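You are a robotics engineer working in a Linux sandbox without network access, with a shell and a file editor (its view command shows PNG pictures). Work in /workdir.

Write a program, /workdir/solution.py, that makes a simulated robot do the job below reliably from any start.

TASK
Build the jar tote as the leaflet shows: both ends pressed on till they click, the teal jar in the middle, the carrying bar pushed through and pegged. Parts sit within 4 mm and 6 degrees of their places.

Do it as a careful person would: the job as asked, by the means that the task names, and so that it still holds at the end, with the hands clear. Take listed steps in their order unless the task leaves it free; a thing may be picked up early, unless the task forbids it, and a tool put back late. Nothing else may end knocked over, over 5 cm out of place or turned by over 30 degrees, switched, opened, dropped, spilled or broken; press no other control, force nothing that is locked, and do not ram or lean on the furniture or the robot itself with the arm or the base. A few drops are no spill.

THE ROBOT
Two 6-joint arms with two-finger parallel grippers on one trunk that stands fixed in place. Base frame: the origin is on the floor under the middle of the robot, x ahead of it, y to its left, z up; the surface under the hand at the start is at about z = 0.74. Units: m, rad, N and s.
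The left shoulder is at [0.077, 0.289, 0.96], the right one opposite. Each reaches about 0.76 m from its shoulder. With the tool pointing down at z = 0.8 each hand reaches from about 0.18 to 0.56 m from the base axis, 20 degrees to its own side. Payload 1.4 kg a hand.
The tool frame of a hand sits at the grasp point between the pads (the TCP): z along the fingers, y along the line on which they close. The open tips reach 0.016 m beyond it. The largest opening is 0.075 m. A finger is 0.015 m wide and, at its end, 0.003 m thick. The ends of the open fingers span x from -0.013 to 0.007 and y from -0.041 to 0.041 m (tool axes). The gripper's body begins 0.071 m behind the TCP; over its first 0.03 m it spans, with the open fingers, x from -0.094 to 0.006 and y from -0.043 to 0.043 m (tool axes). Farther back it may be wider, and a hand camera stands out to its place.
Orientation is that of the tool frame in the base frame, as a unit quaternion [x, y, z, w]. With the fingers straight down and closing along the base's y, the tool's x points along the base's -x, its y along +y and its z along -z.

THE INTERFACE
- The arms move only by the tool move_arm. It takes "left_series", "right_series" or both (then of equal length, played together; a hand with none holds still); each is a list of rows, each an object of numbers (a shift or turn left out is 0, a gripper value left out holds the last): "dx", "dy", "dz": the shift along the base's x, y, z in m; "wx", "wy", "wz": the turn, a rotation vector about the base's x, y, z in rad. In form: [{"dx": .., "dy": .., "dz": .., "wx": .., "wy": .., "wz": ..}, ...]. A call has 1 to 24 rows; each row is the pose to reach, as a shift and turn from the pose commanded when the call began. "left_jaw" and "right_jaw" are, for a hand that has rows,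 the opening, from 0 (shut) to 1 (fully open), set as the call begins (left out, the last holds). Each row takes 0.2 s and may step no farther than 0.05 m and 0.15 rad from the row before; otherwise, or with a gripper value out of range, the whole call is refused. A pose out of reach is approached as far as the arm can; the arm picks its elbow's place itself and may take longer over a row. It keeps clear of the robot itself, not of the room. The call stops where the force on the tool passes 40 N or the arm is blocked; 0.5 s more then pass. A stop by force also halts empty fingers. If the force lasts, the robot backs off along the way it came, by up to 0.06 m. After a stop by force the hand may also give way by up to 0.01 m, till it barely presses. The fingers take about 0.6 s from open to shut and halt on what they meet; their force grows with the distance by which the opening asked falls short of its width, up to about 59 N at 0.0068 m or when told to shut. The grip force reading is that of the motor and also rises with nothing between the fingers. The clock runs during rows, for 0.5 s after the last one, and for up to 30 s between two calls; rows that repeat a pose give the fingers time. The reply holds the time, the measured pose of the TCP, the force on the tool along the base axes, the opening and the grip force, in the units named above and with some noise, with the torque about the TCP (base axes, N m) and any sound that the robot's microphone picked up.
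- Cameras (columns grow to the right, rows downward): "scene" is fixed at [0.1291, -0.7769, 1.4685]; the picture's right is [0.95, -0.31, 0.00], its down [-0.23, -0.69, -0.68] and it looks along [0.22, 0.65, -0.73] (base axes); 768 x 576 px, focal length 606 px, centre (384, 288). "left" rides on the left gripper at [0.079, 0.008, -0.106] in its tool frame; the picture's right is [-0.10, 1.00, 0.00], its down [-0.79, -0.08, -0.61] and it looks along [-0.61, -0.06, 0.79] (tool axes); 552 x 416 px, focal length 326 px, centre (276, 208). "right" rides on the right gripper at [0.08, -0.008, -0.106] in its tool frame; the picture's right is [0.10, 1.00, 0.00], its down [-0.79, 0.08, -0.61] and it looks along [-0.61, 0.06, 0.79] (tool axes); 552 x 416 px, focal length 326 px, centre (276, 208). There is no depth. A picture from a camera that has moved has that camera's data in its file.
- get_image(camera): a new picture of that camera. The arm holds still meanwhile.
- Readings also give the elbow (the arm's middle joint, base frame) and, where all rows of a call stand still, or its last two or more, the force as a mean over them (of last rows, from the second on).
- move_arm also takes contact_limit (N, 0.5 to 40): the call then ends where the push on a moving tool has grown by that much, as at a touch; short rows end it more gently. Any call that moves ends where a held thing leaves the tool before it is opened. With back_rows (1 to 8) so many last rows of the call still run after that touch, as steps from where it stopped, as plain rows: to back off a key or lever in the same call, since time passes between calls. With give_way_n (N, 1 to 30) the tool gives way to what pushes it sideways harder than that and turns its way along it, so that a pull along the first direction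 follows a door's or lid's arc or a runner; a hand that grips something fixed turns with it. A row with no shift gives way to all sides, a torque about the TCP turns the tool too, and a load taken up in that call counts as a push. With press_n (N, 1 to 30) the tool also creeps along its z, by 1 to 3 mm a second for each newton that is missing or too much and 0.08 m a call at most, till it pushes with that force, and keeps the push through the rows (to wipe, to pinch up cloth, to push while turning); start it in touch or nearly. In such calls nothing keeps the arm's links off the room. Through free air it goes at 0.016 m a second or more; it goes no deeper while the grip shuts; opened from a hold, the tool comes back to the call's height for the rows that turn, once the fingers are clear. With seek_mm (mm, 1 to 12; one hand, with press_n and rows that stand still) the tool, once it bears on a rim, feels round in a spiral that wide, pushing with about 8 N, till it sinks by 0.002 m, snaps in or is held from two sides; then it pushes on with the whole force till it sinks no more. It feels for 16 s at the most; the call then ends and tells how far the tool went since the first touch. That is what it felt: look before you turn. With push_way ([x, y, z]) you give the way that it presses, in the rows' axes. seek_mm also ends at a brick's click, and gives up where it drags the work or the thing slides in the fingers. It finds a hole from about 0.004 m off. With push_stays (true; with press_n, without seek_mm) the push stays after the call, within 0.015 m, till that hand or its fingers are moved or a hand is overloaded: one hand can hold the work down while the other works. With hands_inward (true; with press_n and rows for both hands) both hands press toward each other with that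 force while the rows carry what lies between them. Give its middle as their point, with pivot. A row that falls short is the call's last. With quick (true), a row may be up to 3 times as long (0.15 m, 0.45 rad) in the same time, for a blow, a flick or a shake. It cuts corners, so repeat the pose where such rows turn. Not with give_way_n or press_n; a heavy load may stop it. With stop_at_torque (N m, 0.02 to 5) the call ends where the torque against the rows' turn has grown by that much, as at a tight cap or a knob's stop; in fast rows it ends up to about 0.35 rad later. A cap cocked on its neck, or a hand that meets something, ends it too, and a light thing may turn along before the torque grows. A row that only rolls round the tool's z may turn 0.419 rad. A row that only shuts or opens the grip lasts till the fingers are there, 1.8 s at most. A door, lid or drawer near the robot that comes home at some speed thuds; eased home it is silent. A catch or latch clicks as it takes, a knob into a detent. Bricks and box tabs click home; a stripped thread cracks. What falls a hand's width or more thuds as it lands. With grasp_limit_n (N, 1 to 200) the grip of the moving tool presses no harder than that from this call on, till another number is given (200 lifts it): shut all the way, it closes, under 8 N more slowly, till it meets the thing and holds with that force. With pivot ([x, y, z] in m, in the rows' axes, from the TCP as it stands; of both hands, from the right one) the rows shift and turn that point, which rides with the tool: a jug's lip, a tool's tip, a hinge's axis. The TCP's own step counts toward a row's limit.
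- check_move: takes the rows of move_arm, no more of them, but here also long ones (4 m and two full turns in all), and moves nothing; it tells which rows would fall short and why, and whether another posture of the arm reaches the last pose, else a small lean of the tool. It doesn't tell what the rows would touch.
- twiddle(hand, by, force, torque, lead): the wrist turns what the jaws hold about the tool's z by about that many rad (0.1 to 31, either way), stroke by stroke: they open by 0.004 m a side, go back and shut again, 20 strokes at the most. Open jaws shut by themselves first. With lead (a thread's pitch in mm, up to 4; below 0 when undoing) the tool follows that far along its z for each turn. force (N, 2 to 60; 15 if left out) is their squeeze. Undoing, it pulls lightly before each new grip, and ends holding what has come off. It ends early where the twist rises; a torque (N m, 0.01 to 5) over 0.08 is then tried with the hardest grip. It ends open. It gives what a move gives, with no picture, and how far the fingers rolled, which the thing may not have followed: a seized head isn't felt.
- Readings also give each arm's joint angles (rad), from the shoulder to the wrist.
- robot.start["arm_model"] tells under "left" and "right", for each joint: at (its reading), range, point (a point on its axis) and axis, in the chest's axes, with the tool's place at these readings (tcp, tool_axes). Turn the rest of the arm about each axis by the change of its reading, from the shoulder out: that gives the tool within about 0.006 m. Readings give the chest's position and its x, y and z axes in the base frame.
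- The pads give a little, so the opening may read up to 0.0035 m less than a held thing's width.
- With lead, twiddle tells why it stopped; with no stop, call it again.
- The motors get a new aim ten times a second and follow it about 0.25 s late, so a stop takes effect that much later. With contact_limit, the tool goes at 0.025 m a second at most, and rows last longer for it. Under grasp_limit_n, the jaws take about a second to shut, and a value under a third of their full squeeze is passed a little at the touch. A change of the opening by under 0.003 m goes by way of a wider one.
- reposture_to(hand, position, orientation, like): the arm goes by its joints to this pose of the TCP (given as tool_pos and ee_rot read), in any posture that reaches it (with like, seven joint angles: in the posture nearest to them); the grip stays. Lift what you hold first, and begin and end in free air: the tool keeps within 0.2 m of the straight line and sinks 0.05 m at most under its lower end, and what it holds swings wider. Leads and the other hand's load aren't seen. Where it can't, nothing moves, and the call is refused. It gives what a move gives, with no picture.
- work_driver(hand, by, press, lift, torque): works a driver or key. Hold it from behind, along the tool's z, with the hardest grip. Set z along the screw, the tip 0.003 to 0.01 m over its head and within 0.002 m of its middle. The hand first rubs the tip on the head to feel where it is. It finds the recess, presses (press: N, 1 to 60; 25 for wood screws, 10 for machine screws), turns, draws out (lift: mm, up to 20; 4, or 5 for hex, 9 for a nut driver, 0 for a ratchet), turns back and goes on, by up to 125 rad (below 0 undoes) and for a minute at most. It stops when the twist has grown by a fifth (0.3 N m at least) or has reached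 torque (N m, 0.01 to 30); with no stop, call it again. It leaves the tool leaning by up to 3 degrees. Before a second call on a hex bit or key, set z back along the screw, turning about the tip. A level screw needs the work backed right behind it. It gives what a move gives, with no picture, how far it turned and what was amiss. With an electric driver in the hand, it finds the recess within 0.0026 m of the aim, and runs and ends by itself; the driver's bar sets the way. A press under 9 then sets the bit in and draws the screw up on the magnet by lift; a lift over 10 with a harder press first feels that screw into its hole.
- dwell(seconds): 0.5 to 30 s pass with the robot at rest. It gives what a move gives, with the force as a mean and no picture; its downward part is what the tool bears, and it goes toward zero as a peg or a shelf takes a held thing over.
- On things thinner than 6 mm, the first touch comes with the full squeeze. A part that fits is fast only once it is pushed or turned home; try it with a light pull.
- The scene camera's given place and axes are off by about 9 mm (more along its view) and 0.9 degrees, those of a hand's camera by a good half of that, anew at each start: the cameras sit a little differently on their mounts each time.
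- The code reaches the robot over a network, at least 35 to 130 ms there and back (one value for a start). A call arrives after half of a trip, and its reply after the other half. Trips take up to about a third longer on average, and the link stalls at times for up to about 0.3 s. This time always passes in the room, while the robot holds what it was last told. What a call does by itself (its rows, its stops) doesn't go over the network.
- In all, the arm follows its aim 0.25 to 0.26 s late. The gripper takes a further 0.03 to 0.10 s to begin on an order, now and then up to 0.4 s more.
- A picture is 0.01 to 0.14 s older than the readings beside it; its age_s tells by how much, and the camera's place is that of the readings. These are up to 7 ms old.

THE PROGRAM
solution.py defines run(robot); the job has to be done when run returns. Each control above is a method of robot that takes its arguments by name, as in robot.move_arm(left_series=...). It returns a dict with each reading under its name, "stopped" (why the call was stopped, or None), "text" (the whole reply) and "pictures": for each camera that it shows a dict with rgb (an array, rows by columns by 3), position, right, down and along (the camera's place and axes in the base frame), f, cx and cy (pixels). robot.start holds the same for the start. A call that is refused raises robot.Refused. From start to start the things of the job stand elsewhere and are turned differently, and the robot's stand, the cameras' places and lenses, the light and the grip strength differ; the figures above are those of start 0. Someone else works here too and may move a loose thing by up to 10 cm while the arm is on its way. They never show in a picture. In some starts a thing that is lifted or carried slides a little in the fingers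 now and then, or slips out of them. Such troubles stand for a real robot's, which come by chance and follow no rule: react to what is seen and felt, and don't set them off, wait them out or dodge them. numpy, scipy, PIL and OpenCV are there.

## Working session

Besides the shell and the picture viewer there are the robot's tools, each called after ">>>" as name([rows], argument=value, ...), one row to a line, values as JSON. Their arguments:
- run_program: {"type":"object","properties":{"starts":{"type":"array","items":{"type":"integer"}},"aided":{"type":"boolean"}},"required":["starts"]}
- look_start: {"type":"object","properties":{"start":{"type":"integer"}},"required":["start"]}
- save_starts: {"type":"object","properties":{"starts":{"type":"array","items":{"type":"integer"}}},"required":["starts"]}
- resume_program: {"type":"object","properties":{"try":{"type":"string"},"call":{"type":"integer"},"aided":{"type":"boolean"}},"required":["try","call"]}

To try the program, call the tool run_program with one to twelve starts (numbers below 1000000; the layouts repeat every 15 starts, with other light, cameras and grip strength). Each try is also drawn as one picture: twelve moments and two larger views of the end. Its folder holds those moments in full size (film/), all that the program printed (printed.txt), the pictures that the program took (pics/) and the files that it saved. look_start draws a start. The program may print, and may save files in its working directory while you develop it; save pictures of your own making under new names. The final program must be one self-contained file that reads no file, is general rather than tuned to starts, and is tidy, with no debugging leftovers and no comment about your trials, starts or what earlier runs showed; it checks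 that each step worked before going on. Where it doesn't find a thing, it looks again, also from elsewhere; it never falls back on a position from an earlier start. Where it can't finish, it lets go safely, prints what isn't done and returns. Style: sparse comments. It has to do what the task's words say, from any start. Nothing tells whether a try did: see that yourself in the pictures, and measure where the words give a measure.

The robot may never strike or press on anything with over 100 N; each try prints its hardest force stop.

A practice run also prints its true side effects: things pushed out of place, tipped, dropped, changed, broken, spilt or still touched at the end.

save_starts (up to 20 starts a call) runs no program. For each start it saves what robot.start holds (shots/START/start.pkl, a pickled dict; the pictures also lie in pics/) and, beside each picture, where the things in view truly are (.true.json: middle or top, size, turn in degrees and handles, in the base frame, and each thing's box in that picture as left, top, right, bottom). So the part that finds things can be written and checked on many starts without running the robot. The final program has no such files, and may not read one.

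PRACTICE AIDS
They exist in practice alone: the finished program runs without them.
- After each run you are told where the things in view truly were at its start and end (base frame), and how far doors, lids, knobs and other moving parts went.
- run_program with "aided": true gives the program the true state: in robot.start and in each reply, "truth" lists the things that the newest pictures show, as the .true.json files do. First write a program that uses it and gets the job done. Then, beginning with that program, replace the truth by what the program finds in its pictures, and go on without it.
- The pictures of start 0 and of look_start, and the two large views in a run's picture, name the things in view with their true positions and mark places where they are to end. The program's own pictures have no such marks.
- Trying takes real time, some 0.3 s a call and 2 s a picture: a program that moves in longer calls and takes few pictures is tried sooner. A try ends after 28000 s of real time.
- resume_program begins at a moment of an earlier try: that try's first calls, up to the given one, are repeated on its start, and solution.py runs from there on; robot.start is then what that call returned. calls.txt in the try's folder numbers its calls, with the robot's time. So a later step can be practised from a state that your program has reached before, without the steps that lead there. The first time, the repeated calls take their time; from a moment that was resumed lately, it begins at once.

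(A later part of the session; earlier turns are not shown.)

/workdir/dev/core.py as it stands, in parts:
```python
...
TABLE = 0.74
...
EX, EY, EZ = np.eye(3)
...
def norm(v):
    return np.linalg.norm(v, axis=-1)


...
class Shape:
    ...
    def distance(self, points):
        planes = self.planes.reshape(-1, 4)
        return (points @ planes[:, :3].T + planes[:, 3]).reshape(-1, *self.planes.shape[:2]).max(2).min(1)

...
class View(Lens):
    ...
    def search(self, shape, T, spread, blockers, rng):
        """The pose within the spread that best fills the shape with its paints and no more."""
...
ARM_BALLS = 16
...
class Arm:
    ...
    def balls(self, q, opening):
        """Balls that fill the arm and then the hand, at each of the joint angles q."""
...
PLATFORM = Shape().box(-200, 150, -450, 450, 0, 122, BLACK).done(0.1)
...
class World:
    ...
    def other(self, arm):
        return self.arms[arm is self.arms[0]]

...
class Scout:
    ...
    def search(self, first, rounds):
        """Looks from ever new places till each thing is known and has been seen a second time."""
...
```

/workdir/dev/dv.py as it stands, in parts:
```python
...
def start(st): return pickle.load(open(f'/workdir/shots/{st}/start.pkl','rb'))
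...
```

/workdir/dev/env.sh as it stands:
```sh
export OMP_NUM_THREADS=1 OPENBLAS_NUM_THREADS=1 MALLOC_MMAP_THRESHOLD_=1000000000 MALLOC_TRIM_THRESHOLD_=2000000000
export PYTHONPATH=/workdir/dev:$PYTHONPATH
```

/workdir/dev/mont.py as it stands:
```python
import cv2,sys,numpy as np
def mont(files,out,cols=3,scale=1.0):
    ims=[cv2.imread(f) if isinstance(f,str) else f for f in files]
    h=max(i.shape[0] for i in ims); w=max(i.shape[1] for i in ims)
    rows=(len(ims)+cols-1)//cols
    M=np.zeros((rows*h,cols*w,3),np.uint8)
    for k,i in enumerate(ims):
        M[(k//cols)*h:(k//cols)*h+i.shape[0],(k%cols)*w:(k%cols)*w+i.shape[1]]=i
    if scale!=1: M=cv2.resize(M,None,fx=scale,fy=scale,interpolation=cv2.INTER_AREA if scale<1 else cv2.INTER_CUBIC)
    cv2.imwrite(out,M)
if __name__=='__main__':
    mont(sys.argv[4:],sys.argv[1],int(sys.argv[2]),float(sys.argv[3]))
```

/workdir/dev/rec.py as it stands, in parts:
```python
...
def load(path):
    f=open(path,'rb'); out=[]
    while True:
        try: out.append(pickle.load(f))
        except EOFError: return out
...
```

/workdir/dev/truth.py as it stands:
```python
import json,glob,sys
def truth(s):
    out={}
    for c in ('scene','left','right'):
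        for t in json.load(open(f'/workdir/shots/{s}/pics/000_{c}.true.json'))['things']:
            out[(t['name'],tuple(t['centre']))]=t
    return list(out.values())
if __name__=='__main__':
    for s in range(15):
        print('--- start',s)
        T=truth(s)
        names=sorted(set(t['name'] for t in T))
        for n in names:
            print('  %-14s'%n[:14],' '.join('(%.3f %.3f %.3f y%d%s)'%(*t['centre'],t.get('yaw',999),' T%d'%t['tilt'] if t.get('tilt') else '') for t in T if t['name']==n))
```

>>> run_program(starts=[4], aided=true)

```text
start 4: the program ran to its end; ended at 91 s after 478 calls; force stops 0; side effects: none; picture: runs/027_start4/film.png
truly, at the start (base frame, m): tote floor middle [0.384, 0.016, 0.751], turned -128.0 degrees; turned peg middle [0.266, -0.309, 0.766], turned 137.0 degrees; turned peg middle [0.273, -0.195, 0.766], turned 57.0 degrees; side slat middle [0.551, 0.039, 0.754], turned -83.0 degrees; side slat middle [0.596, 0.052, 0.754], turned -90.0 degrees; side slat middle [0.301, 0.316, 0.754], turned -82.0 degrees; side slat middle [0.417, 0.303, 0.754], turned -93.0 degrees; painted jar middle [0.51, -0.255, 0.77], turned -29.0 degrees; painted jar middle [0.327, -0.214, 0.77], turned -10.0 degrees; painted jar middle [0.406, -0.233, 0.77], turned -2.0 degrees; carrying bar middle [0.45, -0.146, 0.748], turned -1.0 degrees; tote end middle [0.521, 0.389, 0.833], turned -92.0 degrees; tote end middle [0.519, 0.319, 0.833], turned -92.0 degrees; peg block middle [0.345, -0.305, 0.754], turned -90.0 degrees; slotted stand middle [0.52, 0.354, 0.758], turned -92.0 degrees
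truly, at the end (base frame, m): tote floor middle [0.384, 0.016, 0.751], turned -128.0 degrees; turned peg middle [0.266, -0.309, 0.766], turned 137.0 degrees; turned peg middle [0.273, -0.195, 0.766], turned 57.0 degrees; side slat middle [0.551, 0.039, 0.754], turned -83.0 degrees; side slat middle [0.596, 0.052, 0.754], turned -90.0 degrees; side slat middle [0.301, 0.316, 0.754], turned -82.0 degrees; side slat middle [0.417, 0.303, 0.754], turned -93.0 degrees; painted jar middle [0.51, -0.255, 0.77], turned -29.0 degrees; painted jar middle [0.327, -0.214, 0.77], turned -10.0 degrees; painted jar middle [0.406, -0.233, 0.77], turned -2.0 degrees; carrying bar middle [0.45, -0.146, 0.748], turned -1.0 degrees; tote end middle [0.521, 0.389, 0.833], turned -92.0 degrees; tote end middle [0.519, 0.319, 0.833], turned -92.0 degrees; slotted stand middle [0.52, 0.354, 0.758], turned -92.0 degrees; leaflet middle [0.744, 0.058, 0.873], turned -89.0 degrees; peg block middle [0.345, -0.305, 0.754], turned -90.0 degrees
```

```bash
cd /workdir/dev; . ./env.sh; cat > t_self.py <<'E'
from dv import *
import re,collections
D=pickle.load(open('/workdir/runs/027_start4/checks.pkl','rb'))
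class R_: start=start(4)
w=World(R_)
for a in w.arms: a.errors[:]=0
why=collections.Counter(); ok=[]; bad=[]
def feats(a,q,oq,op):
    b=a.balls(q,op); o=w.other(a).balls(oq[None],op)[0]
    own=norm(b[:,ARM_BALLS:,None,:3]-b[:,None,:6,:3])-b[:,ARM_BALLS:,None,3]-b[:,None,:6,3]
    fore=norm(b[:,ARM_BALLS:,None,:3]-b[:,None,6:11,:3])-b[:,ARM_BALLS:,None,3]-b[:,None,6:11,3]
    oth=norm(b[:,:,None,:3]-o[:,:3])-b[:,:,None,3]-o[:,3]
    pole=norm(b[...,:2]-(-.04,0))-b[...,3]-.028
    plat=PLATFORM.distance(b[:,6:,:3].reshape(-1,3)-TABLE*EZ).reshape(len(q),-1)-b[:,6:,3]
    return np.c_[own.min((1,2)),fore.min((1,2)),oth.min((1,2)),pole.min(1),plat.min(1)]*1e3,own.reshape(len(q),-1).argmin(1),pole.argmin(1),oth.reshape(len(q),-1).argmin(1),len(o)
for h,path,oq,op,text in D:
    a=w.arms[h=='right']; m=re.search(r'\(row (\d+): ([^;]*)',text); k=int(m[1])-1 if m else 24; why[m[2] if m else 'ok']+=1
    f,io,ip,it,n=feats(a,path,oq,op)
    ok+=list(f[:k])
    if m and 'joint' not in m[2]: bad.append((m[2][-12:],h[0],f[k].round(),divmod(io[k],6),ip[k],divmod(it[k],n),path[k]))
print(why); ok=np.array(ok); print(len(ok),np.percentile(ok,[0,.2,1,3],axis=0).round())
for b in sorted(bad,key=lambda b:(b[0],b[2][0]))[::3]: print(*[str(x).replace('np.int64','') for x in b])
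E
python t_self.py
```

```text
Counter({'ok': 184, 'the arm would meet the other arm': 161, "the arm would meet the robot's body": 121})
9032 [[-22.  24. -40. -12. -18.]
 [ -9.  26. -27.   8.   0.]
 [  2.  28. -17.  36.  11.]
 [ 14.  32.  -4.  88.  25.]]
he other arm r [  7.  34. -20. 133.   7.] ((0), (2)) 47 ((12), (16)) [ 0.77  0.17  0.68 -0.38  0.49 -0.07]
he other arm l [ 32.  33. -14. 215.  56.] ((0), (1)) 16 ((13), (27)) [-0.66 -0.05  0.55 -0.35  0.35  0.43]
he other arm r [ 44.  26.  -5. 203.  74.] ((0), (3)) 16 ((30), (16)) [ 0.64  0.09  0.38 -0.16  0.15 -0.34]
he other arm l [ 49.  39. -15. 194.  66.] ((0), (1)) 46 ((35), (69)) [-0.67 -0.05  0.54 -0.53 -0.45 -0.41]
he other arm r [ 52.  46. -19. 213.  31.] ((0), (0)) 5 ((15), (16)) [ 0.73  0.25  0.69 -0.81 -0.15  0.24]
he other arm l [ 58.  39.  -7. 232.  69.] ((0), (2)) 0 ((13), (27)) [-0.59 -0.06  0.59 -0.52  0.33 -0.43]
he other arm r [ 67.  30. -28. 207.  84.] ((0), (3)) 47 ((13), (13)) [ 0.61  0.2   0.18 -0.27  0.56 -0.16]
he other arm r [ 71.  42. -13. 181.  31.] ((0), (2)) 47 ((13), (42)) [ 0.64  0.3   0.5  -0.64  0.65 -0.25]
he other arm l [ 78.  39. -27. 230.  98.] ((0), (2)) 0 ((26), (27)) [-0.66 -0.02  0.3  -0.52 -0.12  0.05]
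he other arm l [ 80.  39. -21. 231.  87.] ((0), (2)) 0 ((24), (27)) [-0.63 -0.03  0.39 -0.52 -0.05 -0.37]
he other arm l [ 83.  45. -12. 229. 109.] ((0), (1)) 5 ((22), (35)) [-0.56  0.07  0.48 -0.76  0.1  -0.12]
he other arm r [ 87.  41.  11. 226. 105.] ((0), (1)) 5 ((11), (13)) [ 0.58  0.26  0.38 -0.6  -0.54 -0.28]
he other arm r [ 91.  44.  -4. 209. 128.] ((0), (1)) 43 ((34), (13)) [ 0.8  -0.22  0.39 -0.69  0.11  0.13]
he other arm r [ 93.  45.   3. 224.  85.] ((0), (1)) 5 ((27), (70)) [ 0.6   0.25  0.43 -0.76  0.36 -0.12]
he other arm l [100.  46. -16. 147.  39.] ((0), (1)) 16 ((26), (41)) [-0.76 -0.11  0.62 -0.78 -0.34  0.66]
he other arm r [101.  53.  17. 230. 117.] ((0), (0)) 0 ((35), (13)) [ 0.66 -0.3   0.68 -1.19 -0.57 -0.05]
he other arm l [103.  36. -23. 225.  91.] ((0), (2)) 5 ((22), (35)) [-0.62  0.14  0.35 -0.43  0.14 -0.63]
he other arm l [105.  46. -30. 159.  72.] ((0), (1)) 16 ((25), (33)) [-0.84 -0.06  0.57 -0.8   0.1   0.6 ]
he other arm l [109.  43. -35. 196.  86.] ((0), (2)) 16 ((34), (21)) [-0.58 -0.01  0.41 -0.69 -0.58  0.54]
he other arm l [114.  48.   2. 231. 179.] ((0), (1)) 0 ((64), (27)) [-0.6  -0.35  0.42 -0.88  0.26  0.12]
he other arm r [117.  29.  -6. 136.  36.] ((26), (1)) 16 ((13), (42)) [ 0.84  0.3   0.3  -0.24 -0.1  -1.38]
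he other arm l [120.  43. -31. 206. 124.] ((0), (2)) 16 ((36), (22)) [-0.61  0.    0.31 -0.68 -0.37  0.48]
he other arm r [123.  55. -19. 205.  71.] ((0), (1)) 4 ((9), (16)) [ 0.77  0.64  0.76 -1.55 -0.89  0.65]
he other arm r [126.  45.  -6. 222.  41.] ((0), (0)) 5 ((13), (42)) [ 0.63  0.26  0.59 -0.79 -0.92 -0.92]
he other arm r [132.  53.  -8. 212.  56.] ((0), (1)) 16 ((13), (54)) [ 0.68  0.32  0.54 -1.2   0.69 -0.29]
he other arm r [136.  46. -30. 214.  73.] ((0), (2)) 4 ((12), (44)) [ 0.7   0.5   0.24 -0.8  -0.07 -0.1 ]
he other arm r [139.  42. -15. 227. 161.] ((0), (3)) 5 ((69), (31)) [ 0.57  0.16  0.14 -0.63  0.13 -0.46]
he other arm l [140.  43. -11. 205. 159.] ((0), (2)) 16 ((60), (24)) [-0.63 -0.19  0.29 -0.69  0.07  0.59]
he other arm r [144.  46. -12. 223. 101.] ((0), (1)) 5 ((13), (34)) [ 0.62  0.21  0.3  -0.82 -0.34 -0.38]
he other arm l [147.  42. -24. 228.  79.] ((0), (1)) 34 ((35), (21)) [-0.59 -0.05  0.44 -0.63 -0.54 -0.98]
he other arm r [149.  47. -16. 224. 133.] ((0), (2)) 5 ((12), (13)) [ 0.6   0.2   0.19 -0.83 -0.44 -0.08]
he other arm l [151.  44.  -9. 221. 172.] ((0), (3)) 9 ((72), (27)) [-0.76 -0.16  0.29 -0.7   0.47 -0.79]
he other arm l [153.  49.  -2. 199. 217.] ((0), (1)) 16 ((44), (12)) [-0.57 -0.45  0.39 -0.94 -0.21  0.57]
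he other arm r [159.  49.   1. 236. 176.] ((0), (2)) 1 ((71), (13)) [ 0.34 -0.21  0.38 -0.92  0.42 -0.74]
he other arm l [163.  53.   7. 232. 156.] ((0), (2)) 1 ((11), (27)) [-0.49  0.45  0.45 -1.2   0.59 -0.63]
he other arm l [165.  51. -39. 231. 160.] ((0), (2)) 5 ((31), (21)) [-0.51  0.15  0.35 -1.09 -0.63  0.65]
he other arm r [167.  53. -26. 218. 133.] ((0), (2)) 5 ((27), (31)) [ 0.67  0.25  0.32 -1.27  0.94 -0.47]
he other arm r [170.  44.  -8. 197. 128.] ((0), (2)) 16 ((39), (13)) [ 0.51 -0.14  0.37 -0.72  0.3  -0.99]
he other arm r [172.  47. -18. 230. 146.] ((0), (1)) 0 ((16), (16)) [ 0.67 -0.05  0.32 -0.85 -0.55 -0.66]
he other arm r [179.  41. -13. 158.  32.] ((22), (1)) 16 ((13), (42)) [ 0.82  0.21  0.38 -0.62  0.32 -1.5 ]
he other arm l [182.  51.  -3. 227.  96.] ((0), (1)) 5 ((13), (13)) [-0.59  0.12  0.38 -1.04  0.45  0.55]
he other arm r [184.  44.  -9. 222.  80.] ((0), (1)) 5 ((13), (34)) [ 0.63  0.25  0.3  -0.74 -0.59 -0.91]
he other arm r [188.  47.  -7. 176.  80.] ((26), (0)) 16 ((13), (40)) [ 0.8   0.17  0.47 -0.83 -0.28 -1.23]
he other arm l [192.  53.  -2. 231. 102.] ((0), (1)) 2 ((13), (34)) [-0.5   0.29  0.44 -1.18  0.14  0.61]
he other arm r [196.  51.   6. 206. 253.] ((0), (3)) 11 ((67), (13)) [ 0.86 -0.33  0.33 -1.09 -0.53  1.  ]
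he other arm r [199.  48. -16. 227. 145.] ((7), (3)) 16 ((16), (16)) [ 0.64 -0.13  0.44 -0.91 -0.39 -1.07]
he other arm r [201.  42.   5. 149. 246.] ((7), (4)) 16 ((47), (11)) [ 0.61 -0.36  0.18 -0.62  0.29 -1.26]
he other arm r [209.  53. -11. 222. 133.] ((7), (3)) 5 ((25), (58)) [ 0.7   0.1   0.5  -1.18 -0.02  1.3 ]
he other arm r [216.  50.  -9. 231. 197.] ((7), (3)) 0 ((43), (13)) [ 0.59 -0.19  0.33 -1.   -0.3  -1.17]
he other arm l [223.  52. -45. 224. 166.] ((7), (4)) 5 ((21), (25)) [-0.61  0.17  0.32 -1.11 -0.18 -1.25]
he other arm r [228.  52. -28. 229. 239.] ((7), (4)) 16 ((64), (13)) [ 0.58 -0.17  0.21 -1.11  0.12 -1.18]
he other arm l [230.  53. -15. 230. 204.] ((0), (2)) 2 ((22), (34)) [-0.52  0.34  0.23 -1.18 -0.12 -0.6 ]
he other arm r [235.  54. -31. 191. 149.] ((7), (4)) 8 ((35), (22)) [ 0.95  0.12  0.28 -1.34 -0.37 -1.01]
he other arm r [241.  55. -18. 222. 220.] ((7), (5)) 4 ((14), (34)) [ 0.62  0.35  0.09 -1.47 -0.24  1.28]
robot's body r [-22.  39. 460. 185.  57.] ((0), (0)) 5 ((5), (5)) [-0.45 -0.4   0.91 -0.55  0.66  0.61]
robot's body l [-18.  31. 329. 197.   1.] ((0), (1)) 8 ((11), (3)) [-0.91  0.15  0.8  -0.29  0.59  0.59]
robot's body l [-15.  45. 456. 242.  12.] ((0), (0)) 0 ((4), (5)) [-0.04  0.27  0.89 -0.74  0.43  0.24]
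robot's body r [-14.  47. 462. 187.  61.] ((0), (0)) 5 ((5), (5)) [-0.39 -0.43  0.92 -0.86  0.1   0.01]
robot's body r [-12.  35. 476. 202.  19.] ((27), (0)) 5 ((5), (5)) [-0.35 -0.31  0.92 -0.4  -0.16  0.8 ]
robot's body r [-11.  34. 415. 224.  27.] ((0), (1)) 47 ((35), (42)) [ 0.22 -0.26  0.84 -0.37  0.31 -0.18]
robot's body r [ -7.  33. 381. 163.  17.] ((26), (0)) 16 ((43), (0)) [ 0.5   0.01  0.89 -0.34  0.36 -0.77]
robot's body r [ -6.  31. 459. 247.   8.] ((26), (0)) 0 ((16), (42)) [-0.24  0.19  0.83 -0.3   0.19 -0.69]
robot's body l [ -4.  37. 398. 230.   7.] ((26), (0)) 0 ((11), (4)) [-0.66 -0.14  0.98 -0.47  0.43 -0.54]
robot's body l [ -2.  29. 366. 121.  -8.] ((23), (0)) 46 ((16), (4)) [-0.46  0.26  0.97 -0.24 -0.74  0.76]
robot's body r [  1.  50. 500. 247.   5.] ((0), (0)) 0 ((0), (0)) [-0.22  0.18  0.98 -0.98 -0.55 -0.3 ]
robot's body r [  2.  33. 483. 242.  -3.] ((23), (0)) 0 ((10), (42)) [ 0.07  0.31  1.02 -0.35 -0.7   0.82]
robot's body r [  3.  33.  -2. 217.   1.] ((0), (1)) 5 ((15), (16)) [ 0.67  0.34  0.65 -0.34 -0.37 -0.27]
robot's body l [  9.  47. 430. 236.  -0.] ((0), (0)) 0 ((5), (5)) [-0.39  0.17  0.94 -0.83  0.09 -0.4 ]
robot's body l [ 11.  44. 337.  81.   3.] ((6), (0)) 46 ((46), (2)) [-0.68 -0.47  1.26 -0.72 -0.99  0.95]
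robot's body l [ 15.  48. 365. 208.   4.] ((0), (0)) 42 ((13), (1)) [-0.75  0.21  0.83 -0.87  0.11  0.16]
robot's body l [ 21.  39. 338. 133.   0.] ((27), (0)) 42 ((13), (2)) [-0.89 -0.14  0.9  -0.53 -0.26  0.59]
robot's body l [ 23.  43. 330. 174.  -7.] ((26), (0)) 12 ((13), (2)) [-1.04 -0.09  1.06 -0.66  0.51 -0.94]
robot's body l [ 32.  41. 339. 134.  -7.] ((27), (0)) 16 ((16), (3)) [-0.6  -0.08  0.94 -0.59 -0.37  1.1 ]
robot's body l [ 41.  42. 446. 242.   6.] ((0), (0)) 0 ((5), (5)) [-0.06  0.    0.88 -0.62 -0.42 -0.91]
robot's body l [ 47.  55. 243.   4.  -7.] ((0), (0)) 34 ((35), (2)) [-1.52 -0.43  1.18 -1.47 -0.25 -0.26]
robot's body r [ 57.  45. 372. 172.  -3.] ((26), (0)) 16 ((16), (1)) [ 0.37 -0.17  0.97 -0.77  0.44 -1.07]
robot's body r [ 66.  54. 472. 248.   2.] ((0), (0)) 0 ((16), (0)) [-0.3   0.55  1.07 -1.3   0.67 -0.8 ]
robot's body l [ 69.  49. 354. 206.   7.] ((0), (0)) 5 ((13), (1)) [-0.84  0.23  0.97 -0.97  0.49 -0.78]
robot's body l [ 75.  53. 273. 161.   2.] ((0), (0)) 42 ((34), (0)) [-0.85  0.09  0.82 -1.25 -0.42  0.21]
robot's body l [ 78.  53. 447. 240.   4.] ((0), (0)) 0 ((5), (5)) [-0.14  0.25  0.98 -1.24  0.95  0.6 ]
robot's body l [ 89.  54. 317. 179.   9.] ((7), (0)) 14 ((13), (2)) [-1.01 -0.01  1.14 -1.34  0.63 -1.37]
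robot's body r [ 94.  53. 297.  87.  -5.] ((7), (0)) 16 ((43), (0)) [ 0.98 -0.29  1.08 -1.2  -0.04 -1.17]
robot's body r [102.  53. 171.  69.  -7.] ((0), (0)) 14 ((35), (0)) [ 1.46  0.06  0.7  -1.22 -0.42  0.23]
robot's body l [107.  45. 154.  -4.  60.] ((0), (3)) 45 ((34), (2)) [-1.28  0.12  0.53 -0.76 -1.07  0.81]
robot's body r [114.  53. 234. 165.  -1.] ((0), (0)) 47 ((13), (42)) [ 0.85  0.43  0.65 -1.23  0.5  -0.09]
robot's body l [115.  43. 108. -14. 231.] ((0), (2)) 44 ((35), (9)) [-1.46 -0.46  0.28 -0.69 -0.42  0.32]
robot's body l [123.  53.  99.  -7. 235.] ((0), (1)) 44 ((35), (9)) [-1.2  -0.58  0.58 -1.29 -1.02  0.49]
robot's body l [127.  49. 377. 200.   6.] ((19), (0)) 16 ((16), (0)) [-0.56  0.6   0.81 -0.94  0.25  1.8 ]
robot's body l [144.  44. 269. 102.   2.] ((27), (0)) 16 ((16), (2)) [-0.92  0.32  0.55 -0.71 -0.09  1.16]
robot's body l [160.  39. 116. -24.  31.] ((27), (1)) 16 ((13), (3)) [-1.49  0.16  0.34 -0.53  0.15  1.24]
robot's body l [173.  55. 140. -19. 140.] ((0), (2)) 65 ((34), (4)) [-1.45 -0.34  0.81 -1.48 -0.68  1.34]
robot's body r [189.  50.  43. -20. 135.] ((0), (5)) 16 ((35), (3)) [ 1.44  0.21  0.17 -1.04  0.89 -1.3 ]
robot's body r [197.  41. 148. -15. 330.] ((0), (5)) 47 ((35), (8)) [ 1.25 -0.45  0.07 -0.61  0.94 -1.52]
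robot's body l [225.  55. 116. 144.  -6.] ((0), (1)) 8 ((34), (0)) [-1.17  0.4   0.39 -1.41 -0.38 -0.32]
```

```bash
cd /workdir; ls; wc -l src/*.py; cat src/a_math.py src/b_chain.py src/c_shapes.py
```

```text
dev
pics
runs
shots
solution.py
src
start0
   116 src/a_math.py
    84 src/b_chain.py
   221 src/c_shapes.py
   298 src/d_view.py
   293 src/e_arm.py
   311 src/f_world.py
   172 src/g_find.py
   252 src/h_grasp.py
   325 src/i_skill.py
   163 src/j_job.py
  2235 total
"""Builds the jar tote: ends, slats, jars, carrying bar and pegs, each steered by the cameras."""
import functools
import itertools
from collections import namedtuple

import cv2
import numpy as np
from scipy.sparse.csgraph import dijkstra
from scipy.spatial import ConvexHull, KDTree
from scipy.spatial.distance import cdist
from scipy.spatial.transform import Rotation

MM = 0.001
DEG = np.pi / 180
TABLE = 0.74
HANDS = ("left", "right")
EX, EY, EZ = np.eye(3)


class Trouble(Exception):
    """A step did not work out; the job goes on from what can be seen."""


# ---------------------------------------------------------------- poses

def unit(v):
    v = np.asarray(v, float)
    return v / np.maximum(np.linalg.norm(v, axis=-1, keepdims=True), 1e-12)


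def skew(v):
    return np.array([[0, -v[2], v[1]], [v[2], 0, -v[0]], [-v[1], v[0], 0]])


def rot(w):
    angle = float(np.sqrt(np.dot(w, w)))
    if angle < 1e-9:
        return np.eye(3) + skew(w)
    k = skew(w) / angle
    return np.eye(3) + np.sin(angle) * k + (1 - np.cos(angle)) * k @ k


def rotvec(R):
    v = 0.5 * np.array([R[2, 1] - R[1, 2], R[0, 2] - R[2, 0], R[1, 0] - R[0, 1]])
    sine, cosine = np.sqrt(v @ v), 0.5 * (R[0, 0] + R[1, 1] + R[2, 2] - 1)
    if cosine < -0.95:
        return Rotation.from_matrix(R).as_rotvec()
    return v if sine < 1e-9 else v * np.arctan2(sine, cosine) / sine


def pose(p=(0, 0, 0), R=None):
    T = np.eye(4)
    T[:3, 3] = p
    if R is not None:
        T[:3, :3] = R
    return T


def flat(x, y, z, yaw):
    return pose((x, y, z), rot(EZ * yaw))


def inv(T):
    return pose(-T[:3, :3].T @ T[:3, 3], T[:3, :3].T)


def carry(T, points):
    return np.asarray(points) @ T[:3, :3].T + T[:3, 3]


def screw(twist):
    return pose(twist[:3] + skew(twist[3:]) @ twist[:3] / 2, rot(twist[3:]))


def unscrew(T):
    w = rotvec(T[:3, :3])
    return np.concatenate([np.linalg.solve(np.eye(3) + skew(w) / 2, T[:3, 3]), w])


def shifted(T, by):
    return pose(T[:3, 3] + by, T[:3, :3])


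def turned(T, w, about=None):
    about = T[:3, 3] if about is None else about
    R = rot(w)
    return pose(about + R @ (T[:3, 3] - about), R @ T[:3, :3])


def gap(A, B):
    """Shift and turn from pose A to pose B, along the axes of their common frame."""
    return np.concatenate([B[:3, 3] - A[:3, 3], rotvec(B[:3, :3] @ A[:3, :3].T)])


def stepped(T, step):
    return pose(T[:3, 3] + step[:3], rot(step[3:]) @ T[:3, :3])


def adjoint(T):
    A = np.zeros((6, 6))
    A[:3, :3] = A[3:, 3:] = T[:3, :3]
    A[:3, 3:] = skew(T[:3, 3]) @ T[:3, :3]
    return A


def yaw_of(v):
    return np.arctan2(v[1], v[0])


def wrap(angle, period=2 * np.pi):
    return (angle + period / 2) % period - period / 2


def norm(v):
    return np.linalg.norm(v, axis=-1)

# ---------------------------------------------------------------- kinematics

JOINTS = [0, 1, 3, 4, 5, 6]
HOME = np.array([0, 0, 1, 1, 1, 0]) * np.pi / 2
AXES = np.array([EZ, EY, EY, EY, EX, EZ])


def swing(axis, point, angles):
    k = skew(axis)
    angles = np.asarray(angles)[..., None, None]
    T = np.zeros(angles.shape[:-2] + (4, 4))
    T[..., :3, :3] = np.eye(3) + np.sin(angles) * k + (1 - np.cos(angles)) * (k @ k)
    T[..., :3, 3] = point - T[..., :3, :3] @ point
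    T[..., 3, 3] = 1
    return T


class Chain:
    """One arm's joints, counted from the posture with the upper arm up and the tool down."""

    def __init__(self, start, hand):
        model = start["arm_model"][hand]
        chest = pose(start["chest position"], np.transpose(start["chest axes"]))
        at = np.array(model["at"])[JOINTS]
        self.first = chest @ pose(model["tcp"], Rotation.from_matrix(np.transpose(model["tool_axes"])).as_matrix())
        moved, points, sense = np.eye(4), [], []
        for i, j in enumerate(JOINTS):
            axis, point = chest[:3, :3] @ unit(model["axis"][j]), carry(chest, model["point"][j])
            points.append(carry(moved, point))
            sense.append(np.sign(moved[:3, :3] @ axis @ AXES[i]))
            moved = moved @ swing(axis, point, HOME[i] - at[i])
        self.points = np.array(points)
        self.points[:, 1] = points[0][1]
        self.points[4:] = (points[5][0], points[0][1], points[4][2])
        self.home = pose((moved @ self.first)[:3, 3], np.diag([-1.0, 1.0, -1.0]))
        self.wrist = carry(inv(self.home), self.points[4])
        ends = (np.array(model["range"])[JOINTS].T - HOME) * sense
        self.low, self.high = ends.min(0), ends.max(0)

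    def links(self, q):
        frames = [swing(AXES[0], self.points[0], q[..., 0])]
        for i in range(1, 6):
            frames.append(frames[-1] @ swing(AXES[i], self.points[i], q[..., i]))
        return np.stack(frames, -3)

    def tool(self, q):
        return self.links(q)[..., 5, :, :] @ self.home

    def twists(self, q):
        """Each joint's motion as shift and turn about the base origin, one column a joint."""
        frames = self.links(q)
        axes = np.einsum("...jab,jb->...ja", frames[..., :3, :3], AXES)
        points = np.einsum("...jab,jb->...ja", frames[..., :3, :3], self.points) + frames[..., :3, 3]
        return np.concatenate([np.cross(points, axes), axes], -1).swapaxes(-1, -2)

    def weight(self, q, load=0.0):
        """Gravity torque on each joint."""
        frames, twists, p = self.links(q), self.twists(q), self.points
        lumps = [(1, 1.2, (p[1] + p[2]) / 2), (2, 1.0, (p[2] + p[3]) / 2), (3, 0.45, p[4] + 0.04 * EX),
                 (4, 0.4, p[4] - 0.035 * EZ), (5, 0.6, p[4] - 0.076 * EZ), (5, load, self.home[:3, 3])]
        torque = np.zeros(q.shape)
        for link, mass, point in lumps:
            at = frames[..., link, :3, :3] @ point + frames[..., link, :3, 3]
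            rise = twists[..., 2, :] + twists[..., 3, :] * at[..., 1:2] - twists[..., 4, :] * at[..., :1]
            torque[..., :link + 1] -= 9.81 * mass * rise[..., :link + 1]
        return torque

    def solve(self, T):
        """Joint angles for tool poses, NaN where the arm is too short."""
        planar = (self.points - self.points[0]) @ np.array([1, 0, 1j])
        upper, fore, hand = np.diff(planar[1:5])
        wrist = T[..., :3, :3] @ self.wrist + T[..., :3, 3] - self.points[0]
        turn = np.arctan2(wrist[..., 1], wrist[..., 0])
        R = swing(EZ, np.zeros(3), -turn)[..., :3, :3] @ T[..., :3, :3] @ self.home[:3, :3].T
        pitch = np.arctan2(R[..., 0, 2], R[..., 2, 2])
        span = norm(wrist[..., :2]) + 1j * wrist[..., 2] - planar[1] - hand * np.exp(-1j * pitch)
        cosine = (abs(span) ** 2 - abs(upper) ** 2 - abs(fore) ** 2) / (2 * abs(upper * fore))
        bend = np.arccos(np.clip(cosine, -1, 1))
        elbow = bend + np.angle(fore / upper)
        shoulder = np.angle((upper + fore * np.exp(-1j * elbow)) / span)
        q = np.stack([turn, shoulder, elbow, wrap(pitch - shoulder - elbow), -np.arcsin(np.clip(R[..., 1, 2], -1, 1)),
                      np.arctan2(R[..., 1, 0], R[..., 1, 1])], -1)
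        return np.where((abs(cosine) < 1)[..., None], q, np.nan)

# ---------------------------------------------------------------- shapes, drawn in millimetres

GREEN, DARK, LIGHT, WHITE, GREY, TEAL, BLACK, OTHER = range(8)


def circle(radius, z, x=0.0, y=0.0, sides=24):
    a = np.arange(sides) * 2 * np.pi / sides
    return np.c_[x + radius * np.cos(a), y + radius * np.sin(a), np.full(sides, z)]


def oblong(x0, x1, y0, y1, z):
    return [(x0, y0, z), (x1, y0, z), (x1, y1, z), (x0, y1, z)]


def mirrored(half):
    return half + [(-y, z) for y, z in half[::-1]]


class Shape:
    """Edges to match in pictures, and convex lumps that hide things and stand in the way."""

    def __init__(self):
        self.edges, self.lumps = [], []

    def loft(self, rings, paint, solid=True, bevel=0):
        """A skin over rings that run anticlockwise round its axis; clockwise ones make a hole."""
        rings = np.array(rings, float) * MM
        ahead = np.roll(rings, -1, 1)
        sides = unit(np.cross((ahead - rings)[:-1] + (ahead - rings)[1:], np.diff(rings, axis=0)))
        cap = np.broadcast_to(unit(rings[-1].mean(0) - rings[0].mean(0)), rings[:1].shape)
        faces = np.concatenate([-cap, sides, cap])
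        for a, b, left, right in ((rings, ahead, faces[:-1], faces[1:]),
                                  (rings[:-1], rings[1:], np.roll(sides, 1, 1), sides)):
            for row in np.concatenate([a, b, left, right], -1).reshape(-1, 12):
                self.edges.append(np.r_[row, paint, bevel * MM])
        if solid:
            step = 2 if rings.shape[1] > 12 else 1
            self.lumps += [(np.r_[a[::step], b[::step]], paint) for a, b in zip(rings, rings[1:])]
        return self

    def box(self, x0, x1, y0, y1, z0, z1, paint, bevel=0):
        return self.loft([oblong(x0, x1, y0, y1, z) for z in (z0, z1)], paint, bevel=bevel)

    def lathe(self, profile, paint, x=0.0, y=0.0, sides=24):
        return self.loft([circle(r, z, x, y, sides) for r, z in profile], paint)

    def bore(self, radius, z0, z1, paint, x=0.0, y=0.0):
        return self.loft([circle(radius, z, x, y)[::-1] for z in (z0, z1)], paint, solid=False)

    def plate(self, outline, half, paint, solid=True):
        return self.loft([[(x, y, z) for y, z in outline] for x in (-half, half)], paint, solid)

    def join(self, other, shift):
        self.edges += [row + np.r_[shift, shift, np.zeros(8)] for row in other.edges]
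        self.lumps += [(points + shift, paint) for points, paint in other.lumps]
        return self

    def done(self, spacing=0.005):
        edges = np.array(self.edges)
        pieces = np.ceil(norm(edges[:, 3:6] - edges[:, :3]) / 0.012).astype(int)
        self.group = np.repeat(np.arange(len(edges)), pieces)
        edges = edges[self.group]
        self.step = (edges[:, 3:6] - edges[:, :3]) / pieces[self.group, None]
        self.start = edges[:, :3] + self.step * np.concatenate([np.arange(n) for n in pieces])[:, None]
        self.left, self.right, self.paint = edges[:, 6:9], edges[:, 9:12], edges[:, 12].astype(int)
        self.sharp, self.bevel = (self.left * self.right).sum(1) < 0.6, edges[:, 13]
        hulls = [ConvexHull(points) for points, _ in self.lumps]
        planes = [np.unique(np.round(hull.equations, 6), axis=0) for hull in hulls]
        most = max(map(len, planes))
        self.planes = np.array([np.r_[p, np.repeat(p[:1], most - len(p), 0)] for p in planes])
        self.corners = np.unique(np.concatenate([points for points, _ in self.lumps]), axis=0)
        self.low, self.high = self.corners.min(0), self.corners.max(0)
        self.middle, self.radius = (self.low + self.high) / 2, norm(self.high - self.low) / 2
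        self.bounds = np.c_[np.r_[np.eye(3), -np.eye(3)], np.r_[-self.high, self.low]][None]
        self.sprinkle(hulls, spacing)
        return self

    def sprinkle(self, hulls, spacing):
        rng, dots = np.random.default_rng(0), []
        for hull, (_, paint) in zip(hulls, self.lumps):
            corners = hull.points[hull.simplices]
            area = norm(np.cross(corners[:, 1] - corners[:, 0], corners[:, 2] - corners[:, 0]))
            face = rng.choice(len(area), int(hull.area / spacing ** 2) + 1, p=area / area.sum())
            points = np.einsum("nc,ncd->nd", rng.dirichlet([1, 1, 1], len(face)), corners[face])
            dots.append(np.c_[points, hull.equations[face, :3], np.full(len(face), paint)])
        dots = rng.permutation(np.concatenate(dots))
        dots = dots[self.distance(dots[:, :3] + 0.2 * MM * dots[:, 3:6]) > 0]
        self.dots, self.normals, self.dot_paint = dots[:, :3], dots[:, 3:6], dots[:, 6].astype(int)
        cloud = np.r_[self.corners, self.dots]
        self.tree, self.spacing = KDTree(cloud), spacing
        chosen, apart = [], norm(cloud - self.middle)
        for _ in range(48):
            chosen.append(cloud[apart.argmax()])
            apart = np.minimum(apart, norm(cloud - chosen[-1]))
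        self.probes = np.array(chosen)

    def distance(self, points):
        planes = self.planes.reshape(-1, 4)
        return (points @ planes[:, :3].T + planes[:, 3]).reshape(-1, *self.planes.shape[:2]).max(2).min(1)

    def apart(self, points):
        """The distance, truer off edges and corners than the planes alone give it."""
        planes = self.distance(points)
        rounded = np.sqrt(np.maximum(self.tree.query(points)[0] ** 2 - 2 * self.spacing ** 2, 0))
        return np.where(planes > 0, np.maximum(planes, rounded), planes)

    def hides(self, eye, points, grow):
        hidden = np.ones(len(points), bool)
        for planes in (self.bounds, self.planes):
            outside = planes[..., :3] @ eye + planes[..., 3] - grow
            rate = ((points[hidden] - eye) @ planes.reshape(-1, 4)[:, :3].T).reshape(-1, *outside.shape) + 1e-12
            t = -outside / rate
            hidden[hidden] = (np.where(rate < 0, t, 0).max(2) < np.where(rate > 0, t, 1).min(2)).any(1)
            if not hidden.any():
                break
        return hidden


class Cluster:
    """Shapes, each at its place, that are matched in pictures as one."""

    def __init__(self, members):
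        self.members = [(shape, inv(T)) for shape, T in members]
        for name in ("start", "dots", "probes"):
            setattr(self, name, np.concatenate([carry(T, getattr(shape, name)) for shape, T in members]))
        for name in ("step", "left", "right", "normals"):
            setattr(self, name, np.concatenate([getattr(shape, name) @ T[:3, :3].T for shape, T in members]))
        for name in ("paint", "sharp", "bevel", "dot_paint"):
            setattr(self, name, np.concatenate([getattr(shape, name) for shape, _ in members]))
        self.group = np.concatenate([shape.group + 600 * i for i, (shape, _) in enumerate(members)])
        mixed = np.random.default_rng(0).permutation(len(self.dots))[:4000]
        self.dots, self.normals, self.dot_paint = self.dots[mixed], self.normals[mixed], self.dot_paint[mixed]
        self.middle = (self.probes.min(0) + self.probes.max(0)) / 2
        self.radius = norm(self.probes - self.middle).max() + 0.005

    def hides(self, eye, points, grow):
        hidden = np.zeros(len(points), bool)
        for shape, back in self.members:
            if not hidden.all():
                hidden[~hidden] = shape.hides(carry(back, eye), carry(back, points[~hidden]), grow)
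        return hidden


G = dict(f_x=130, f_y=55, f_b=1.4, s_b=0.5, b_b=0.7, pb_b=0.7, b_h=7.85, b_l=147, f_t=12, i_x=101, i_y=33, i_z=17.5, w_r=26.4, w_x=68, p_x=115, p_y=20, p_r=2.9, p_z=22,
         e_w=39.45, e_sz=67.5, e_hw=21.9, e_nz=124.5, e_cz=163, e_cw=14.2, e_h=8.9, e_hz=146.1, e_pi=46.7, e_pz=71.8, e_pc=1.3, e_pcz=2.5, e_s0=14, e_t=7.9,
         s_x=105.9, s_t=2.95, s_y=5.9, b_x=133.1, b_r=3.5, b_z=7.65, j_l=21.35, j_lz=49, j_sz=40, j_n=20.6, j_nz=48.5, j_b=5.3, j_bz=4.1,
         g_r=3.0, g_z=22, g_z2=29.5, g_z3=34, g_z4=40, g_w=5.25, g_c=1.8, g_cz=2.2, g_t=1.3, g_tz=1.5, st_a=35, st_g=8.8, st_w=12, st_b=7.5, pb_y=27, pb_r=4.3)


SEATS = {"end": np.array([(-35, 0, 7.5), (35, 0, 7.5)]) * MM, "peg": np.array([(0, -27, 6), (0, 27, 6)]) * MM}


def make_shapes(G=G):
    g = type("g", (), G)
    floor = Shape().box(-g.f_x, g.f_x, -g.f_y, g.f_y, 0, g.f_t, DARK, g.f_b).box(-g.i_x, g.i_x, -g.i_y, g.i_y, g.f_t, g.i_z, LIGHT)
    for x in (-g.w_x, 0, g.w_x):
        floor.bore(g.w_r, g.f_t, g.i_z, LIGHT, x)
    for x, y in itertools.product((-g.p_x, g.p_x), (-g.p_y, g.p_y)):
        floor.lathe([(g.p_r, g.f_t), (g.p_r, g.p_z), (1, 23)], LIGHT, x, y, 12)

    post = [(55, 0), (55, g.e_pz), (g.e_pi + g.e_pc, g.e_pz), (g.e_pi, g.e_pz - g.e_pcz), (g.e_pi, g.e_s0)]
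    body, head = [(g.e_w, g.e_s0), (g.e_w, g.e_sz), (g.e_hw, g.e_nz)], [(g.e_hw, g.e_cz), (g.e_cw, 171)]
    under, over = g.e_hz - g.e_h, g.e_hz + g.e_h
    end = Shape().plate(mirrored(post + body + head), g.e_t, WHITE, solid=False)
    end.plate(mirrored([(-g.e_h, under), (-g.e_h, over)]), g.e_t, WHITE, solid=False)
    cheek = [(g.e_h, under), (g.e_hw, under), (g.e_hw, over), (g.e_h, over)]
    for outline in (mirrored([(55, 0), (55, g.e_s0)]), mirrored(body), mirrored([(g.e_hw, g.e_nz), (g.e_hw, under)]),
                    mirrored([(g.e_hw, over)] + head), post, cheek, np.multiply(post, (-1, 1)), np.multiply(cheek, (-1, 1))):
        end.lumps += Shape().plate(outline, g.e_t, WHITE).lumps

    slat = Shape().box(-g.s_x, g.s_x, -g.s_y, g.s_y, 0, 28, GREY, g.s_b)
    slat.box(-127, -g.s_x, -g.s_t, g.s_t, 0, 28, LIGHT).box(g.s_x, 127, -g.s_t, g.s_t, 0, 28, LIGHT)
    bar = Shape().box(-g.b_l, g.b_l, -g.b_h, g.b_h, -g.b_h, g.b_h, DARK, g.b_b).bore(g.b_r, -g.b_z, g.b_z, DARK, -g.b_x).bore(g.b_r, -g.b_z, g.b_z, DARK, g.b_x)
    peg = Shape().lathe([(g.g_r - g.g_t, 0), (g.g_r, g.g_tz), (g.g_r, g.g_z)], DARK, sides=16)
    peg.lathe([(7, g.g_z), (7, g.g_z2), (g.g_w, g.g_z3), (7, g.g_z4), (7, 53 - g.g_cz), (7 - g.g_c, 53)], DARK, sides=16)
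    stand = Shape().box(-65, 65, -65, 65, 0, g.st_b, LIGHT)
    for x in (-g.st_a - g.st_g - g.st_w, -g.st_a + g.st_g, g.st_a - g.st_g - g.st_w, g.st_a + g.st_g):
        stand.box(x, x + g.st_w, -65, 65, g.st_b, 36, LIGHT)
    block = Shape().box(-22.5, 22.5, -50, 50, 0, 28, LIGHT, g.pb_b)
    block.bore(g.pb_r, 6, 28, LIGHT, y=-g.pb_y).bore(g.pb_r, 6, 28, LIGHT, y=g.pb_y)
    shapes = dict(floor=floor, end=end, slat=slat, bar=bar, peg=peg, stand=stand, block=block)
    shapes["full stand"] = Shape().join(stand, np.zeros(3)).join(end, SEATS["end"][0]).join(end, SEATS["end"][1])
    for kind, paint in (("jar", WHITE), ("teal jar", TEAL)):
        shapes[kind] = Shape().lathe([(25 - g.j_b, 0), (25, g.j_bz), (25, g.j_sz), (g.j_n, g.j_nz)], paint, sides=32)
        shapes[kind].lathe([(g.j_l, g.j_lz), (g.j_l, 60)], GREY, sides=32)
    return {kind: shape.done(0.002 if kind == "peg" else 0.005) for kind, shape in shapes.items()}


SHAPES = make_shapes()

# A finger's cross sections: back and front in the tool's x, inner and outer face, height along the tool's z.
FINGER = np.array([(-66, 7.4, 3.5, 22.8, -48), (-27.9, 7.2, 0.7, 7.5, -10.8), (-5.5, 7.1, 0.1, 2.8, 16)])
PALM = Shape().box(-95, 7, -64, 64, -92, -48, BLACK).done(0.03)


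def fingers(opening):
    """Both fingers at an opening in millimetres."""
    half, shape = opening / 2, Shape()
    shape.loft([oblong(x0, x1, half + y0, half + y1, z) for x0, x1, y0, y1, z in FINGER], BLACK)
    shape.loft([oblong(x0, x1, -half - y1, -half - y0, z) for x0, x1, y0, y1, z in FINGER], BLACK)
    return shape.done(0.008)


@functools.lru_cache(maxsize=64)
def hand_balls(opening):
    """Balls, as centre and radius in the tool's frame, that fill a hand; the fingers' come last."""
    half = opening / 2
    balls = [(85, 0, -118, 22)] + [(x, 0, -126, 11) for x in (55, 35, 15, -5)]
    balls += [(-44, 0, z, 31) for z in (-105, -135, -165)] + [(-80, 0, -100, 19)]
    balls += [(x, y, -72, 19) for x in (-78, -44, -10) for y in (-32, 0, 32)]
    balls += [(x, y, -55, 11) for x in np.linspace(-86, -2, 5) for y in (-half - 17, half + 17)]
    for z, count in ((13.5, 2), (5, 3), (-4, 3), (-14, 3), (-26, 3), (-40, 3)):
        back, front, inner, outer = (np.interp(z, FINGER[:, 4], column) for column in FINGER.T[:4])
        radius = max(2.5, (outer - inner) / 2)
        for x, side in itertools.product(np.linspace(back + radius, front - radius, count), (-1, 1)):
            balls.append((x, side * (half + outer - radius), z, radius))
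    return np.array(balls) * MM


FINGER_BALLS = 34
```

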